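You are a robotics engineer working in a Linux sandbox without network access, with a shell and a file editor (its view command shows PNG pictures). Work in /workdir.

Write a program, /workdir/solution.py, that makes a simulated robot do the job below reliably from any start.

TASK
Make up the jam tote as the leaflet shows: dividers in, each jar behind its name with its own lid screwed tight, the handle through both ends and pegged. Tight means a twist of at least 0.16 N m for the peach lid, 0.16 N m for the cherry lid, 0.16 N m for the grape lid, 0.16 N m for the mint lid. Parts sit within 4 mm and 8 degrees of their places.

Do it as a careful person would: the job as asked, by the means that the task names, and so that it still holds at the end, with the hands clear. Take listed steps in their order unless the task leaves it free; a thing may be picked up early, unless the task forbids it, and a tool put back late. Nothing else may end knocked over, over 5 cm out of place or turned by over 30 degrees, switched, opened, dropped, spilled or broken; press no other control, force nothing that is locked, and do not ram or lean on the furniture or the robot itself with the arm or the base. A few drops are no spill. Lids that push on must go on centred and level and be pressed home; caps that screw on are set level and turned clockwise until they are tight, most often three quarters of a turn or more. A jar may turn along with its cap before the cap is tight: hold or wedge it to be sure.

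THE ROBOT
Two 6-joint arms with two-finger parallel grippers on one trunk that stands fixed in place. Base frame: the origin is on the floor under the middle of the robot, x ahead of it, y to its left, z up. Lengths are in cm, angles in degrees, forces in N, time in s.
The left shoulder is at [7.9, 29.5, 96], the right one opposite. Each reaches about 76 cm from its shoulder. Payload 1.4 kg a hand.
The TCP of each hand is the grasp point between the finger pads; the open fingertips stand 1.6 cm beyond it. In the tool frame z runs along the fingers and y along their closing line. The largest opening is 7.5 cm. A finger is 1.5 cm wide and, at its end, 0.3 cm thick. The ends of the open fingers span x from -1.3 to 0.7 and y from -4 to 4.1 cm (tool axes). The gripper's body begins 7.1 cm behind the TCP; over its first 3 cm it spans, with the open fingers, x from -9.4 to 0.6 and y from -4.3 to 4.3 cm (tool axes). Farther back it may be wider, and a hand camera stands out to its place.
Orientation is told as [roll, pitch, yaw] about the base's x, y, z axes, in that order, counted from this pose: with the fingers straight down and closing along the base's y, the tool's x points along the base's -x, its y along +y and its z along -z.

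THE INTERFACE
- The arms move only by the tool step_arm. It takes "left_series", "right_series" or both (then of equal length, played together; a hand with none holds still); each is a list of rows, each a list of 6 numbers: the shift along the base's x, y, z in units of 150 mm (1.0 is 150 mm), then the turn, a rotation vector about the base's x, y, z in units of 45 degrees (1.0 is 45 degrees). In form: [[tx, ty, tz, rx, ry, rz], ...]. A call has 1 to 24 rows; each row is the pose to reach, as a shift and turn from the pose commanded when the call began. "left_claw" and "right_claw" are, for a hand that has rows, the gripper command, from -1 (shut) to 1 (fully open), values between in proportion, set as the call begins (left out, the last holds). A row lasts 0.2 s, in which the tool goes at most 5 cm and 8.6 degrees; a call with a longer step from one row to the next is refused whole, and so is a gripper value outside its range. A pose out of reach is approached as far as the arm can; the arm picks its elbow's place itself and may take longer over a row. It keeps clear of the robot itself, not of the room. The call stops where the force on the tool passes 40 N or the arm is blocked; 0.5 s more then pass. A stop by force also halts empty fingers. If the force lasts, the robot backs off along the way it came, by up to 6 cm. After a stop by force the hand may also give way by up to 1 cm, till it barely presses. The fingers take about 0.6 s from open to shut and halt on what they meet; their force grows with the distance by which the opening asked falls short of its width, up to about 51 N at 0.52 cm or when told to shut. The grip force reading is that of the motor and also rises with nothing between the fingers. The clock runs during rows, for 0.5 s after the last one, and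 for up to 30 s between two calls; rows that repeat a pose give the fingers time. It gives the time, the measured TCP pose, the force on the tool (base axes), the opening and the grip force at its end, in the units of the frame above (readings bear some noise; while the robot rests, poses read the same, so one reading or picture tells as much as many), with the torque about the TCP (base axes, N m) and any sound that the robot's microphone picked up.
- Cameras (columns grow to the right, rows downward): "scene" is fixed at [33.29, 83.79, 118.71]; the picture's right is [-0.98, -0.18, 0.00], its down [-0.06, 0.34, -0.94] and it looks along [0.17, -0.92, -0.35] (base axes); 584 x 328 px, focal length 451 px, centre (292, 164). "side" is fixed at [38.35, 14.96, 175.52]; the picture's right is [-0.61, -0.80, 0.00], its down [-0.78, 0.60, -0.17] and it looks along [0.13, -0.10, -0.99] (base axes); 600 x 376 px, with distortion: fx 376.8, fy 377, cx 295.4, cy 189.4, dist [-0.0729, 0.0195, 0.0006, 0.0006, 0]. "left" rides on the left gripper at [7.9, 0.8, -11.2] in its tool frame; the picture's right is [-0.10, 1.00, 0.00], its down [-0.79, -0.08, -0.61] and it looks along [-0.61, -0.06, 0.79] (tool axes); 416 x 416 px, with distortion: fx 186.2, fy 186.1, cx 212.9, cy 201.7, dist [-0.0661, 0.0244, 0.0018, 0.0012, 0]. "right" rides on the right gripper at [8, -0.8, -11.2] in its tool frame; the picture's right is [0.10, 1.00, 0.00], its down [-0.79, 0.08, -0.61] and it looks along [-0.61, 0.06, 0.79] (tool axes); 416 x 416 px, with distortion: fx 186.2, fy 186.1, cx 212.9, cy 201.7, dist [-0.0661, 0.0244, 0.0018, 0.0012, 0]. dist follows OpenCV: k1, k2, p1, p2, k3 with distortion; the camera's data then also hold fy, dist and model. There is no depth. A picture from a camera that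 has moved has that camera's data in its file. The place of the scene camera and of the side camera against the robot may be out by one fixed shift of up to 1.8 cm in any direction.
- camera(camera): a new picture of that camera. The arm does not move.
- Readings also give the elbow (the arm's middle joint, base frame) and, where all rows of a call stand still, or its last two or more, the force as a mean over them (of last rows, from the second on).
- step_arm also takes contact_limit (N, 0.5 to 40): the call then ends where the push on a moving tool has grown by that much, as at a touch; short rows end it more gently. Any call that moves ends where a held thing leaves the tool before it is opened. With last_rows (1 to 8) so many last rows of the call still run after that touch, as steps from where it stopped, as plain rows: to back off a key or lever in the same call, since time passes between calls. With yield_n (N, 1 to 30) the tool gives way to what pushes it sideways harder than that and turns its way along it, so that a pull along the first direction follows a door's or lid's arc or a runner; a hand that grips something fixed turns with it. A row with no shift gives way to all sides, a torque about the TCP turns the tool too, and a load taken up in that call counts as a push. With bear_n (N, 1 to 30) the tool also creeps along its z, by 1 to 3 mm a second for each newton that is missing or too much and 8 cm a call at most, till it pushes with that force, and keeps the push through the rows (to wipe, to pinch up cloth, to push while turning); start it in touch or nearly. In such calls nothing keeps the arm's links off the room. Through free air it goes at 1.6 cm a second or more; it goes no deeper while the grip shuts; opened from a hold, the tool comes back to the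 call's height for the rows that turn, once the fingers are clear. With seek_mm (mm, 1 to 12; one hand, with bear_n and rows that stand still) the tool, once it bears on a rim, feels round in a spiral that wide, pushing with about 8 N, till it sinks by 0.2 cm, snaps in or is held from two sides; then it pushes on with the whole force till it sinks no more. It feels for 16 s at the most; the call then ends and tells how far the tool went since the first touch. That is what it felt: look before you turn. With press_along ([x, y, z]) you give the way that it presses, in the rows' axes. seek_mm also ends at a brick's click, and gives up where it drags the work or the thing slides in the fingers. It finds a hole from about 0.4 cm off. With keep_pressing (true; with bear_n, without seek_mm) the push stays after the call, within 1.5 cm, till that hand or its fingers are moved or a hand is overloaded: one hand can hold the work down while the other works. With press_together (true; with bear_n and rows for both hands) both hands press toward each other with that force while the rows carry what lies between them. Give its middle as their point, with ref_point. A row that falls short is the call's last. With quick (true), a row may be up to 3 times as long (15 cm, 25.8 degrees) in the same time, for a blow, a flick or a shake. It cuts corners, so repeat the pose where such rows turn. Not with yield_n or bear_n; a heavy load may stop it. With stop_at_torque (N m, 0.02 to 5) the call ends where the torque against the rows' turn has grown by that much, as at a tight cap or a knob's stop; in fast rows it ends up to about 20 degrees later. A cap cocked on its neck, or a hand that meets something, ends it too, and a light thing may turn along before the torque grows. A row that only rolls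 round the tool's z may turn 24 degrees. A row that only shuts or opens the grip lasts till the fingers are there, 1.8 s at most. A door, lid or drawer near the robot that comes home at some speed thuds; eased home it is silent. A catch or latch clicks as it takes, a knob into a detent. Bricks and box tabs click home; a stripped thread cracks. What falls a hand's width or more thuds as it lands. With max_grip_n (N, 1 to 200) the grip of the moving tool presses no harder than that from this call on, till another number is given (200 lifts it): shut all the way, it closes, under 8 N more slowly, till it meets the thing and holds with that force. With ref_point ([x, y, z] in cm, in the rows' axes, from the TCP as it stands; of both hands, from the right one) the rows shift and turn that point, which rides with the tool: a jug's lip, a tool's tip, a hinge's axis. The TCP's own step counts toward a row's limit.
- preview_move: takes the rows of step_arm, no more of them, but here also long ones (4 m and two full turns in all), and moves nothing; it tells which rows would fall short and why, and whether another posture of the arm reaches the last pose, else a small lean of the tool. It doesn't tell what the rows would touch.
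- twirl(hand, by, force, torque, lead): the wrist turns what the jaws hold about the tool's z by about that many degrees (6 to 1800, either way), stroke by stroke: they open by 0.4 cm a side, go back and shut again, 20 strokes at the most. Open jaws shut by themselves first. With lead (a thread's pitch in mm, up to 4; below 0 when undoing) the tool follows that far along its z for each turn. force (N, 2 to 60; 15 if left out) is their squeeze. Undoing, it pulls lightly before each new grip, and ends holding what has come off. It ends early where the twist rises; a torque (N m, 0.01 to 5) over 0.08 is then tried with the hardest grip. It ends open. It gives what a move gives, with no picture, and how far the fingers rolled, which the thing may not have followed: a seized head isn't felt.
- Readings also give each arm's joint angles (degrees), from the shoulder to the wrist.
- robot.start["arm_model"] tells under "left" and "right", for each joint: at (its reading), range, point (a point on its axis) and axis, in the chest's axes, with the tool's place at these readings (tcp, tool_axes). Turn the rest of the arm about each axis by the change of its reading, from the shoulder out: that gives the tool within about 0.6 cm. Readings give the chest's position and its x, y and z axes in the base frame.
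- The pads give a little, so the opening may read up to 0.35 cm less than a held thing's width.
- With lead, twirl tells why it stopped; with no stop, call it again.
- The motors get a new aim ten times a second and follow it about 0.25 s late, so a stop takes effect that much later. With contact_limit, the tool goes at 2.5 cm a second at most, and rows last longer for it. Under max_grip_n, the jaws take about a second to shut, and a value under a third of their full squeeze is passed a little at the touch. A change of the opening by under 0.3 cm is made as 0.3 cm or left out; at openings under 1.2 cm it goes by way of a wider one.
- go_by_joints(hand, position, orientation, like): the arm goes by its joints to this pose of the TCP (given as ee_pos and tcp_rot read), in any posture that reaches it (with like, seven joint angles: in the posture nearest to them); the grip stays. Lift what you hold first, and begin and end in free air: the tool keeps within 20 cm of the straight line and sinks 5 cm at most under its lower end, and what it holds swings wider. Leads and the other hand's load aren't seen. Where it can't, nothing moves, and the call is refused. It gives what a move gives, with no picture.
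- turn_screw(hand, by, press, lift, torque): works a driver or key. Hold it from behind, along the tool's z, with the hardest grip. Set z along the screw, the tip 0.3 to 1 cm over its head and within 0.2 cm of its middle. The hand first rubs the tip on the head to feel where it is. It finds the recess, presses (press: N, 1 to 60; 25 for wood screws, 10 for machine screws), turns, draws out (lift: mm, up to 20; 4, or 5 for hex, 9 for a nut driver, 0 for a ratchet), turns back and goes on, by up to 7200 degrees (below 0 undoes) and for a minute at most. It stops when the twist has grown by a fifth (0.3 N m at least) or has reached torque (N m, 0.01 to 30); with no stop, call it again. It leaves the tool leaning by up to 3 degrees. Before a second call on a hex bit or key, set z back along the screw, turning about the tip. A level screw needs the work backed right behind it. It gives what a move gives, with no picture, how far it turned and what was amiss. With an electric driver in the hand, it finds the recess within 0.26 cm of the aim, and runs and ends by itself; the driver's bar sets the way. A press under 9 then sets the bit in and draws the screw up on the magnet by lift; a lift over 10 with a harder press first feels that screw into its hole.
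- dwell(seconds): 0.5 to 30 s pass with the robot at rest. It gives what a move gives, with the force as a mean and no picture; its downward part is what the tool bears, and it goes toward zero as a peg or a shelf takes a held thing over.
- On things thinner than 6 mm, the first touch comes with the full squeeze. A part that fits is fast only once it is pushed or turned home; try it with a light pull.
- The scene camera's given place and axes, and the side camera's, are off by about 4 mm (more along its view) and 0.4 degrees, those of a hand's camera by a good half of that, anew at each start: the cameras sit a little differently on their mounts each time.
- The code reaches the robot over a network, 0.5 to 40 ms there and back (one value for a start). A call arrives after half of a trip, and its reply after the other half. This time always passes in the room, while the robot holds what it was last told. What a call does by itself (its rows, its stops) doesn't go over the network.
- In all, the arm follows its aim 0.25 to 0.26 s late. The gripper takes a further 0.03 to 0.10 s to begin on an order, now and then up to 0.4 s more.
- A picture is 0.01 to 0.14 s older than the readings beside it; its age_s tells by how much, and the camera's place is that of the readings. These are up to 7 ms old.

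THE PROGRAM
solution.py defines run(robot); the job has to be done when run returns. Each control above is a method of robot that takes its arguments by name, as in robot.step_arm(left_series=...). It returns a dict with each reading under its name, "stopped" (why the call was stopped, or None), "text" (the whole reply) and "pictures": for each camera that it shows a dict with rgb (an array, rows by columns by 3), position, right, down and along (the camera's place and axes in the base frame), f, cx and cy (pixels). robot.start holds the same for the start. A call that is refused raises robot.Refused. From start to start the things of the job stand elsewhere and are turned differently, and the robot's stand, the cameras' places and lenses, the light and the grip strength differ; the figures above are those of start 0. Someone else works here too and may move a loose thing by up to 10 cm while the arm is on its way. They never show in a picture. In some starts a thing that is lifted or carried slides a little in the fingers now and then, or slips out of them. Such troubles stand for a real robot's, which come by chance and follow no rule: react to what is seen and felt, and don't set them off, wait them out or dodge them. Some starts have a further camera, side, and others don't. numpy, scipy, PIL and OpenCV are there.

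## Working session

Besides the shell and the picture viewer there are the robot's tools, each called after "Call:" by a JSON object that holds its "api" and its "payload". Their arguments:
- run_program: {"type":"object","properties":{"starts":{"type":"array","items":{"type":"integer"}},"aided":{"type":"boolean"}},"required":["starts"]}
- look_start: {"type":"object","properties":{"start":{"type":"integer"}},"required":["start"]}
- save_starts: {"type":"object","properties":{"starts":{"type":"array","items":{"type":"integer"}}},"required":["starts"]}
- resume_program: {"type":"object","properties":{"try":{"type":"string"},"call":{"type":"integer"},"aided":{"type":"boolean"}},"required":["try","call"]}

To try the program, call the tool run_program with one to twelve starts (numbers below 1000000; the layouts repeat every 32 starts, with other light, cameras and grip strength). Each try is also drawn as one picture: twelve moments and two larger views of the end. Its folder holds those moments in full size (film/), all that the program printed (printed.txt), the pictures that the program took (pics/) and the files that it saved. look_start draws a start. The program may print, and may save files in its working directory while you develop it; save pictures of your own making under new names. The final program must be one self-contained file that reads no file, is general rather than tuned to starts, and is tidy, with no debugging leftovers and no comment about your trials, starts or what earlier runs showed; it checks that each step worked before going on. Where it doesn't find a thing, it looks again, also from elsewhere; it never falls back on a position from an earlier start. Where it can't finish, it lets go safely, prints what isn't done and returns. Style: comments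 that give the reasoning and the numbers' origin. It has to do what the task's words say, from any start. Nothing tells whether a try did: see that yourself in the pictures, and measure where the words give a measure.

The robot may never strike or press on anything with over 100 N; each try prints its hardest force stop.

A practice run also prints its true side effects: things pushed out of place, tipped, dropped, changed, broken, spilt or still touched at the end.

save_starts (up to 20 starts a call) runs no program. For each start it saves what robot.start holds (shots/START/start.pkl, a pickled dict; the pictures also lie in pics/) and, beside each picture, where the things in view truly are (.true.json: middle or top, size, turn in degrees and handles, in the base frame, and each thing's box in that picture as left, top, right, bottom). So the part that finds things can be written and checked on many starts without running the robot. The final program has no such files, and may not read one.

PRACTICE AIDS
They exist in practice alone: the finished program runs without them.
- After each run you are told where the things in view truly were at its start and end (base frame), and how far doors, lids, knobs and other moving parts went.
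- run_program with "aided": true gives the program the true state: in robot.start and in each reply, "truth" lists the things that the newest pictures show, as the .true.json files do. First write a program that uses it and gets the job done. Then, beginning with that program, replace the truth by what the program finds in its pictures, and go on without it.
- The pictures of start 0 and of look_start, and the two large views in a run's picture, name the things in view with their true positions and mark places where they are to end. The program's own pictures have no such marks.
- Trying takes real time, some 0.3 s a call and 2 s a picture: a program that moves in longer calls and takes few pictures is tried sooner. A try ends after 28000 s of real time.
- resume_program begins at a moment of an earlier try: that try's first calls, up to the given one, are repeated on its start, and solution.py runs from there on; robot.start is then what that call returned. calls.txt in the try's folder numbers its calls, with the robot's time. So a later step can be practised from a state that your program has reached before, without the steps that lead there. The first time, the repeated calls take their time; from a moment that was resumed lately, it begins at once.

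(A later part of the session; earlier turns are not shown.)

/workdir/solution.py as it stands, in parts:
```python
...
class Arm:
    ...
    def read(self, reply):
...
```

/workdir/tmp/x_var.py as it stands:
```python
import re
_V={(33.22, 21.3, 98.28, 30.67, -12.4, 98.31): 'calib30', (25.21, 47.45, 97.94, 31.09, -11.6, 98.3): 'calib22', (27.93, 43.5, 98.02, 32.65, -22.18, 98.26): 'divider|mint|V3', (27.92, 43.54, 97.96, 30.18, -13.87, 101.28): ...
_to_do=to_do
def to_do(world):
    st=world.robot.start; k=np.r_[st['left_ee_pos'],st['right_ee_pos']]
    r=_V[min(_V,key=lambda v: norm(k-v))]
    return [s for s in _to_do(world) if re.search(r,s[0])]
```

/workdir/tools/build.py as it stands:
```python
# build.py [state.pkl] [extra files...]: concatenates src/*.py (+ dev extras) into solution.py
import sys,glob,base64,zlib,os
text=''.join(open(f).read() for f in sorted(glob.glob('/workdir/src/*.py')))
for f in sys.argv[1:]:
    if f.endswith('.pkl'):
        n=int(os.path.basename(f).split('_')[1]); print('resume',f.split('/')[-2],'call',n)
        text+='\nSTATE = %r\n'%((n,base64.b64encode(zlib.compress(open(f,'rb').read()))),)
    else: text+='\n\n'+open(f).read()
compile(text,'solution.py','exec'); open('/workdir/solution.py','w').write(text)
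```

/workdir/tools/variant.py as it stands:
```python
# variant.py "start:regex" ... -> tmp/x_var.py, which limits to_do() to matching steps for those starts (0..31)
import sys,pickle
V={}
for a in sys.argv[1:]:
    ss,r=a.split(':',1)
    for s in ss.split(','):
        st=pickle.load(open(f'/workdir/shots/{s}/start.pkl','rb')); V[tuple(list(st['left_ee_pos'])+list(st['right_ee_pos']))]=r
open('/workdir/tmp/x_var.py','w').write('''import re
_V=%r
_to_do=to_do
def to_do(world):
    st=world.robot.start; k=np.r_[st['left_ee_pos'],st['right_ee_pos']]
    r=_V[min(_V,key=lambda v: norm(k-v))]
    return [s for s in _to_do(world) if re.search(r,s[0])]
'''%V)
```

```bash
cd /workdir && cat tmp/x_lid2.py && cat src/87_lids.py
```

```text
def _pulse(self, shares, presses, split=False):
    arm, before = self.arm, self.arm.T
    way = twist(before @ pose(self.centre), self.tool(max(self.end, self.start - 28), 0) @ pose(self.centre))
    q = arm.solve(np.array([twisted(before @ pose(self.centre), u * way) @ pose(-self.centre) for u in shares]))[0]
    down = -np.outer(presses, EZ); push = np.c_[down, np.cross(arm.pose(q)[:, :3, :3] @ self.centre, down) / 100]
    t0 = arm.reply['clock']; F = []
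    for part in ([slice(0, 2), slice(2, 4), slice(4, None)] if split else [slice(None)]):
        ok = arm.follow(q[part], push=push[part], quick=True, hold=0 if split and part.stop else 1); F.append(arm.force.round())
        if not ok: break
    return round(-twist(before, arm.T)[5] / DEG), round(arm.reply['clock'] - t0, 1), F[:-1], (arm.reply['stopped'] or '')[:60]
def screw_lid(world, flavour):
    t = Turner(world, flavour); t.straddle(); lid = t.lid; check_lid(world, flavour)
    dev('X0', flavour, t.arm.side, t.tilt, t.start, t.end, rel(world, flavour))
    while lid.turned < 300:
        t.pinch(t.start); lid.turned += t.stroke(8 if lid.turned < 45 else 14); t.release(); t.swing(t.start)
        dev('X run', round(lid.turned), rel(world, flavour))
    v = _variant(world)[-2:]
    S, P = dict(V3=((0, 0.3, 0.9, 1), (0.58, 1, 1, 0.6)), V4=((0, 0.2, 0.6, 1, 1), (0.58, 1, 1, 1, 0.58)),
                V5=((0.08, 0.35, 0.7, 1, 1), (0.58, 1, 1, 1, 0.7)))[v]
    for press in (25, 25, 25, 25, 28, 28):
        t.pinch(t.start)
        r = _pulse(t, (*S, 1, 1, 1), press * np.array((*P, 0.3, 0.1, 0))); r = (v, *r)
        t.release(); t.swing(t.start)
        dev('X', press, *r, rel(world, flavour))
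    lid.tight = True
    withdraw(world, t.arm)
def _variant(world):
    st = world.robot.start; k = np.r_[st['left_ee_pos'], st['right_ee_pos']]
    return _V[min(_V, key=lambda v: norm(k - v))]
def _calib(world):
    lid, jar = world.lids['grape'], world.jars['grape']
    arm = place(world, lid, lid_grips(ROUND, TILTS), 2 * LID_R, jar, pose((0, 0, LID_REST)), ROUND, JAR_H - LID_REST, (0.08, 0.08, 0.15), (1.2, 1.2, 6))
    withdraw(world, arm); arm = world.left
    def say():
        world.robot.camera(camera='right'); t = {t['name']: t for t in world.robot.truth or []}
        if not ('grape jam jar' in t and 'grape lid' in t): world.robot.camera(camera='left'); t = {t['name']: t for t in world.robot.truth or []}
        j, l = t.get('grape jam jar'), t.get('grape lid')
        return j and l and 'rel %s jar %s %s z %s' % (wrap(l['yaw'] - j['yaw']), j['yaw'], j['centre'][:2], l['centre'][2])
    G = lambda c: lid_grips([c + 25], [10])[0, 0]; centre = inv(G(0))[:3, 3]
    tool = lambda c: pose(lid.T[:3, 3]) @ G(c)
    approach(world, arm, tool(60), 6.0); watch(world, arm, [tool(60), tool(0), tool(-60), arm.T], outline(lid.shape, lid.T))
    world.look(*world.arms, focus=[jar, lid]); descend(arm, tool(60)); dev('C0', say())
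    def go(courses, presses, at, hold=0):
        q = arm.solve(np.array([at @ G(c) for c in courses]))[0]; down = -np.outer(presses, EZ)
        return arm.follow(q, push=np.c_[down, np.cross(arm.pose(q)[:, :3, :3] @ centre, down) / 100], quick=True, hold=hold)
    def pinch():
        arm.follow(arm.line(tool(60), 1.3, centre), hold=2); jar.disturb(); lid.disturb(); world.look(*world.arms, focus=[jar, lid])
        settle(world, arm, tool(60), GRIP_POINT, (0.15, 0.15, 0.2), (2, 2, 5), 5, [jar]); arm.grip(0)
        return pose(apply(arm.T, centre))
    for by in (90, 70, 60):
        at = pinch(); c = np.r_[np.linspace(60, 60 - by, 18), 60 - by, 60 - by]; go(c, np.r_[5, np.full(17, 10), 5, 0], at, 1); arm.grip(6.0); dev('C run', say())
    P = float(_variant(world)[5:])
    for again in range(2):
        at = pinch(); ok = go([60, 59, 58], [P / 3, 2 * P / 3, P], at); c = 58
        while ok and c > -35:
            c -= 3; ok = go([c], [P], at)
            lag = arm.kin.solve(arm.command)[0] - arm.q
            dev('C', P, c, 'F', arm.force, 'M', arm.torque, 'lag6 %.2f' % lag[5], say())
        if ok: go([c] * 3, [P * .6, P * .3, 0], at, 1)
        arm.grip(6.0); dev('C end', say())
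        if ok: break
        P -= 7
    withdraw(world, arm)
_work = work
def work(world):
    if _variant(world).startswith('calib'): return _calib(world)
    _work(world)


# ---------------------------------------------------------------- lids
# No hand can reach the tote with its fingers upright, and the posts and neighbours leave little
# room, so a lid is turned in strokes, the slanted hand swinging round it. Fingers cannot get at a jar
# in its cell; pressing it on the tote's floor holds it, with about 0.012 N m for each newton. The
# torque reading is too rough to tell 0.16 N m, so the press sets the twist: once the lid is home, it
# tightens until the jar turns along, at about 0.3 N m.

LID_OPENING = 5.3
CATCH_TURN, CATCH_PRESS = 45, 8  # degrees and N: lightly while the thread catches
RUN_TURN, RUN_PRESS = 310, 14  # 240 of thread, 20 of tightening, and a fifth more for the jar's creeping along
TIGHT_TURN, TIGHT_PRESS = 60, 24  # the twist grows by 0.01 N m a degree, and half of a stroke is at the full press
MOST_STROKES = 45
COURSES = np.arange(-180, 180, 2.5)


def lid_grips(courses, tilts):
    """Grips 2 mm short of the lid's middle, which keeps the fingertips off the tote's ends."""
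    grips = grips_at((0, 0, 1.05), courses, tilts)
    grips[..., :3, 3] -= 0.2 * unit(grips[..., :3, 2] * (1, 1, 0))
    return grips


def cell(flavour):
    """A jar's place in the tote; at the ends 0.5 mm off the middle, so that its lid clears the post."""
    return pose((0, np.clip(CELL_Y[flavour], -7.9, 7.9), FLOOR_Z))


def arcs(world, arm, flavour):
    """For each tilt, the best range of courses over which a hand can turn a lid: (merit, from, to)."""
    found, skip = [], [world.lids[flavour], world.jars[flavour]]
    at = pose(apply(world.tote.T @ cell(flavour), LID_SEAT * EZ))
    for row in rate(world, arm, at @ lid_grips(COURSES, TILTS), LID_OPENING, skip, 0.4):
        best = -np.inf, 0, 0
        for a, b in np.flatnonzero(np.diff(np.r_[0, row > -np.inf, 0])).reshape(-1, 2):
            for low, high in itertools.combinations(range(a, b), 2):
                if 3 <= high - low <= 28:
                    best = max(best, (np.log(high - low) + 0.4 * row[low:high + 1].min(), COURSES[high], COURSES[low]))
        found.append(best)
    return np.array(found)


def check_lid(world, flavour):
    """Looks with both cameras whether a lid sits level and centred on its jar, and gives its height."""
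    lid, jar = world.lids[flavour], world.jars[flavour]
    for _ in range(2):
        jar.disturb()
        lid.disturb()
        if world.look(*world.arms, focus=[jar, lid]) and seen(lid, 0.3):
            break
        if world.tote.astray:
            raise Trouble("the tote was moved")
        if lid.turned > 2 * CATCH_TURN:  # it is on its thread, and the fingers feel it at each stroke
            return lid.local[2, 3]
    else:
        lid.lose()
        raise Trouble(f"the {lid.name} does not show on its jar")
    if lid.local[2, 3] > LID_REST + 0.2 or angle(lid.T[:3, 2], EZ) > 5:
        lid.put(lid.T, None, [0.1] * 3, [2] * 3)
        raise Trouble(f"the {lid.name} sits askew")
    return lid.local[2, 3]


def set_lid(world, flavour):
    """Sets a lid on its jar."""
    lid, jar = world.lids[flavour], world.jars[flavour]
    arm = place(world, lid, lid_grips(ROUND, TILTS), 2 * LID_R, jar, pose((0, 0, LID_REST)), ROUND,
                JAR_H - LID_REST, (0.08, 0.08, 0.15), (1.2, 1.2, 6))
    lid.turned = lid.tightened = 0.0
    withdraw(world, arm)
    lid.put(jar.T @ pose((0, 0, check_lid(world, flavour))), jar, (0.02, 0.02, 0.05), [0.3] * 3)


class Turner:
    """A hand at work on the lid of a jar in the tote, over the arc that suits best."""

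    def __init__(self, world, flavour):
        self.world, self.flavour = world, flavour
        self.lid, self.jar = world.lids[flavour], world.jars[flavour]
        options = np.array([arcs(world, arm, flavour) for arm in world.arms])
        which, row = np.unravel_index(options[..., 0].argmax(), options.shape[:2])
        merit, self.start, self.end = options[which, row]
        if merit == -np.inf:
            raise Trouble(f"no room to turn the {self.lid.name}")
        self.arm, self.tilt, self.strokes = world.arms[which], TILTS[row], 0
        self.centre = inv(lid_grips([0], [self.tilt])[0, 0])[:3, 3]  # the lid's, in the tool frame

    def offset(self):
        """From the middle of the cell to the lid, seen from above."""
        return np.clip((self.lid.T - self.world.tote.T @ cell(self.flavour))[:3, 3], -0.4, 0.4) * (1, 1, 0)

    def tool(self, course, follow=1):
        """The tool's pose on a course. Across the fingers it aims at the middle of the cell, so that
        shutting centres the jar; along them it follows the lid, or else aims at the middle too."""
        ahead, offset = turn(EZ, course)[:, 0], self.offset()
        return pose(self.lid.T[:3, 3] - offset + follow * ahead * (ahead @ offset)) @ lid_grips([course], [self.tilt])[0, 0]

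    def straddle(self):
        """Brings the open fingers round the lid, and the other hand's camera to watch."""
        world, arm = self.world, self.arm
        approach(world, arm, self.tool(self.start), LID_OPENING)
        if not confirm(world, arm, world.tote):
            approach(world, arm, self.tool(self.start), LID_OPENING)
        watch(world, arm, [*map(self.tool, np.linspace(self.start, self.end, 4)), arm.T], outline(self.lid.shape, self.lid.T))
        check_lid(world, self.flavour)
        descend(arm, self.tool(self.start))

    def swing(self, course):
        """Takes the open fingers round the lid to a course, and looks. Gives the lid's height."""
        self.arm.follow(self.arm.line(self.tool(course), 1.3, self.centre), hold=2)
        return check_lid(self.world, self.flavour)

    def pinch(self, course):
        if not settle(self.world, self.arm, self.tool(course), GRIP_POINT, (0.25, 0.25, 0.2), (3, 3, 5), 5, [self.jar]):
            raise Trouble(f"the fingers do not get round the {self.lid.name}")
        self.arm.grip(0)
        if abs(self.arm.gap - 2 * LID_R) > 0.45:
            if self.arm.gap < 2 * LID_R:  # they hold the jar's bare neck, or nothing
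                self.lid.lose()
            raise Trouble(f"the fingers missed the {self.lid.name}")

    def release(self):
        tote = self.world.tote
        self.arm.grip(LID_OPENING)
        self.jar.put(tote.T @ cell(self.flavour), tote, (0.15, 0.15, 0.01), [0.2] * 3)
        tote.disturb(0.3)

    def stroke(self, press, most=90):
        """Bears down on the gripped lid, turns it clockwise and eases off, all in one brisk move that
        turns from the start, since an arm that stands under a hard press is stopped as blocked.
        Gives the degrees made."""
        arm, before = self.arm, self.arm.T
        end = max(self.end, self.start - most)
        way = twist(before @ pose(self.centre), self.tool(end, 0) @ pose(self.centre))
        shares = np.linspace(0, 1, max(7, int((self.start - end) / 6)))[1:]
        q = arm.solve(np.array([twisted(before @ pose(self.centre), u * way) @ pose(-self.centre) for u in np.r_[shares, 1, 1]]))[0]
        down = -np.outer(press * np.r_[0.4, 0.8, np.ones(len(shares) - 2), 0.5, 0], EZ)
        arm.follow(q, push=np.c_[down, np.cross(arm.pose(q)[:, :3, :3] @ self.centre, down) / 100], quick=True)
        self.strokes += 1
        if self.strokes > MOST_STROKES:
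            raise Trouble(f"the {self.lid.name} does not turn")
        return 0 if arm.reply["stopped"] else -twist(before, arm.T)[5] / DEG


def screw_lid(world, flavour):
    """Runs a lid down its thread and tightens it, then shoves the jar to the middle of its cell."""
    turner = Turner(world, flavour)
    turner.straddle()
    lid, height = turner.lid, check_lid(world, flavour)
    dev('turner', flavour, turner.arm.side, turner.tilt, turner.start, turner.end, rel(world, flavour))
    while lid.tightened < TIGHT_TURN:
        if lid.turned > 2 * RUN_TURN:
            raise Trouble(f"the {lid.name} does not go down its thread")
        turner.pinch(turner.start)
        if lid.turned < RUN_TURN or height > LID_SEAT + 0.13:
            lid.turned += turner.stroke(CATCH_PRESS if lid.turned < CATCH_TURN else RUN_PRESS)
        else:
            lid.tightened += turner.stroke(TIGHT_PRESS, 24)
        turner.release()
        height = turner.swing(turner.start)
        dev('stroke total %.0f + %.0f z %.2f' % (lid.turned, lid.tightened, height), turner.offset()[:2], lid.support, rel(world, flavour))
    for course in (turner.start, turner.end) * 2:
        if norm(turner.offset()) < 0.25:
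            break
        turner.swing(course)
        turner.pinch(course)
        turner.release()
        check_lid(world, flavour)
        dev('centred', turner.offset()[:2], rel(world, flavour))
    lid.tight = True
    withdraw(world, turner.arm)
```

```bash
cd /workdir && python3 tools/variant.py "0:calib30" "13:calib22" "1,2:divider|mint|V3" "4,6:divider|mint|V4" "7,8:divider|mint|V5" "5:divider|jar|peach|V4" "11:divider|jar|peach|V3" "18:divider|jar|mint|V4" "10:divider|mint|V5" && python3 tools/build.py tools/hook.py tmp/x_var.py tmp/x_lid2.py && python3 -c "import ast;ast.parse(open('solution.py').read())" && tail -5 solution.py
```

```text
    withdraw(world, arm)
_work = work
def work(world):
    if _variant(world).startswith('calib'): return _calib(world)
    _work(world)
```

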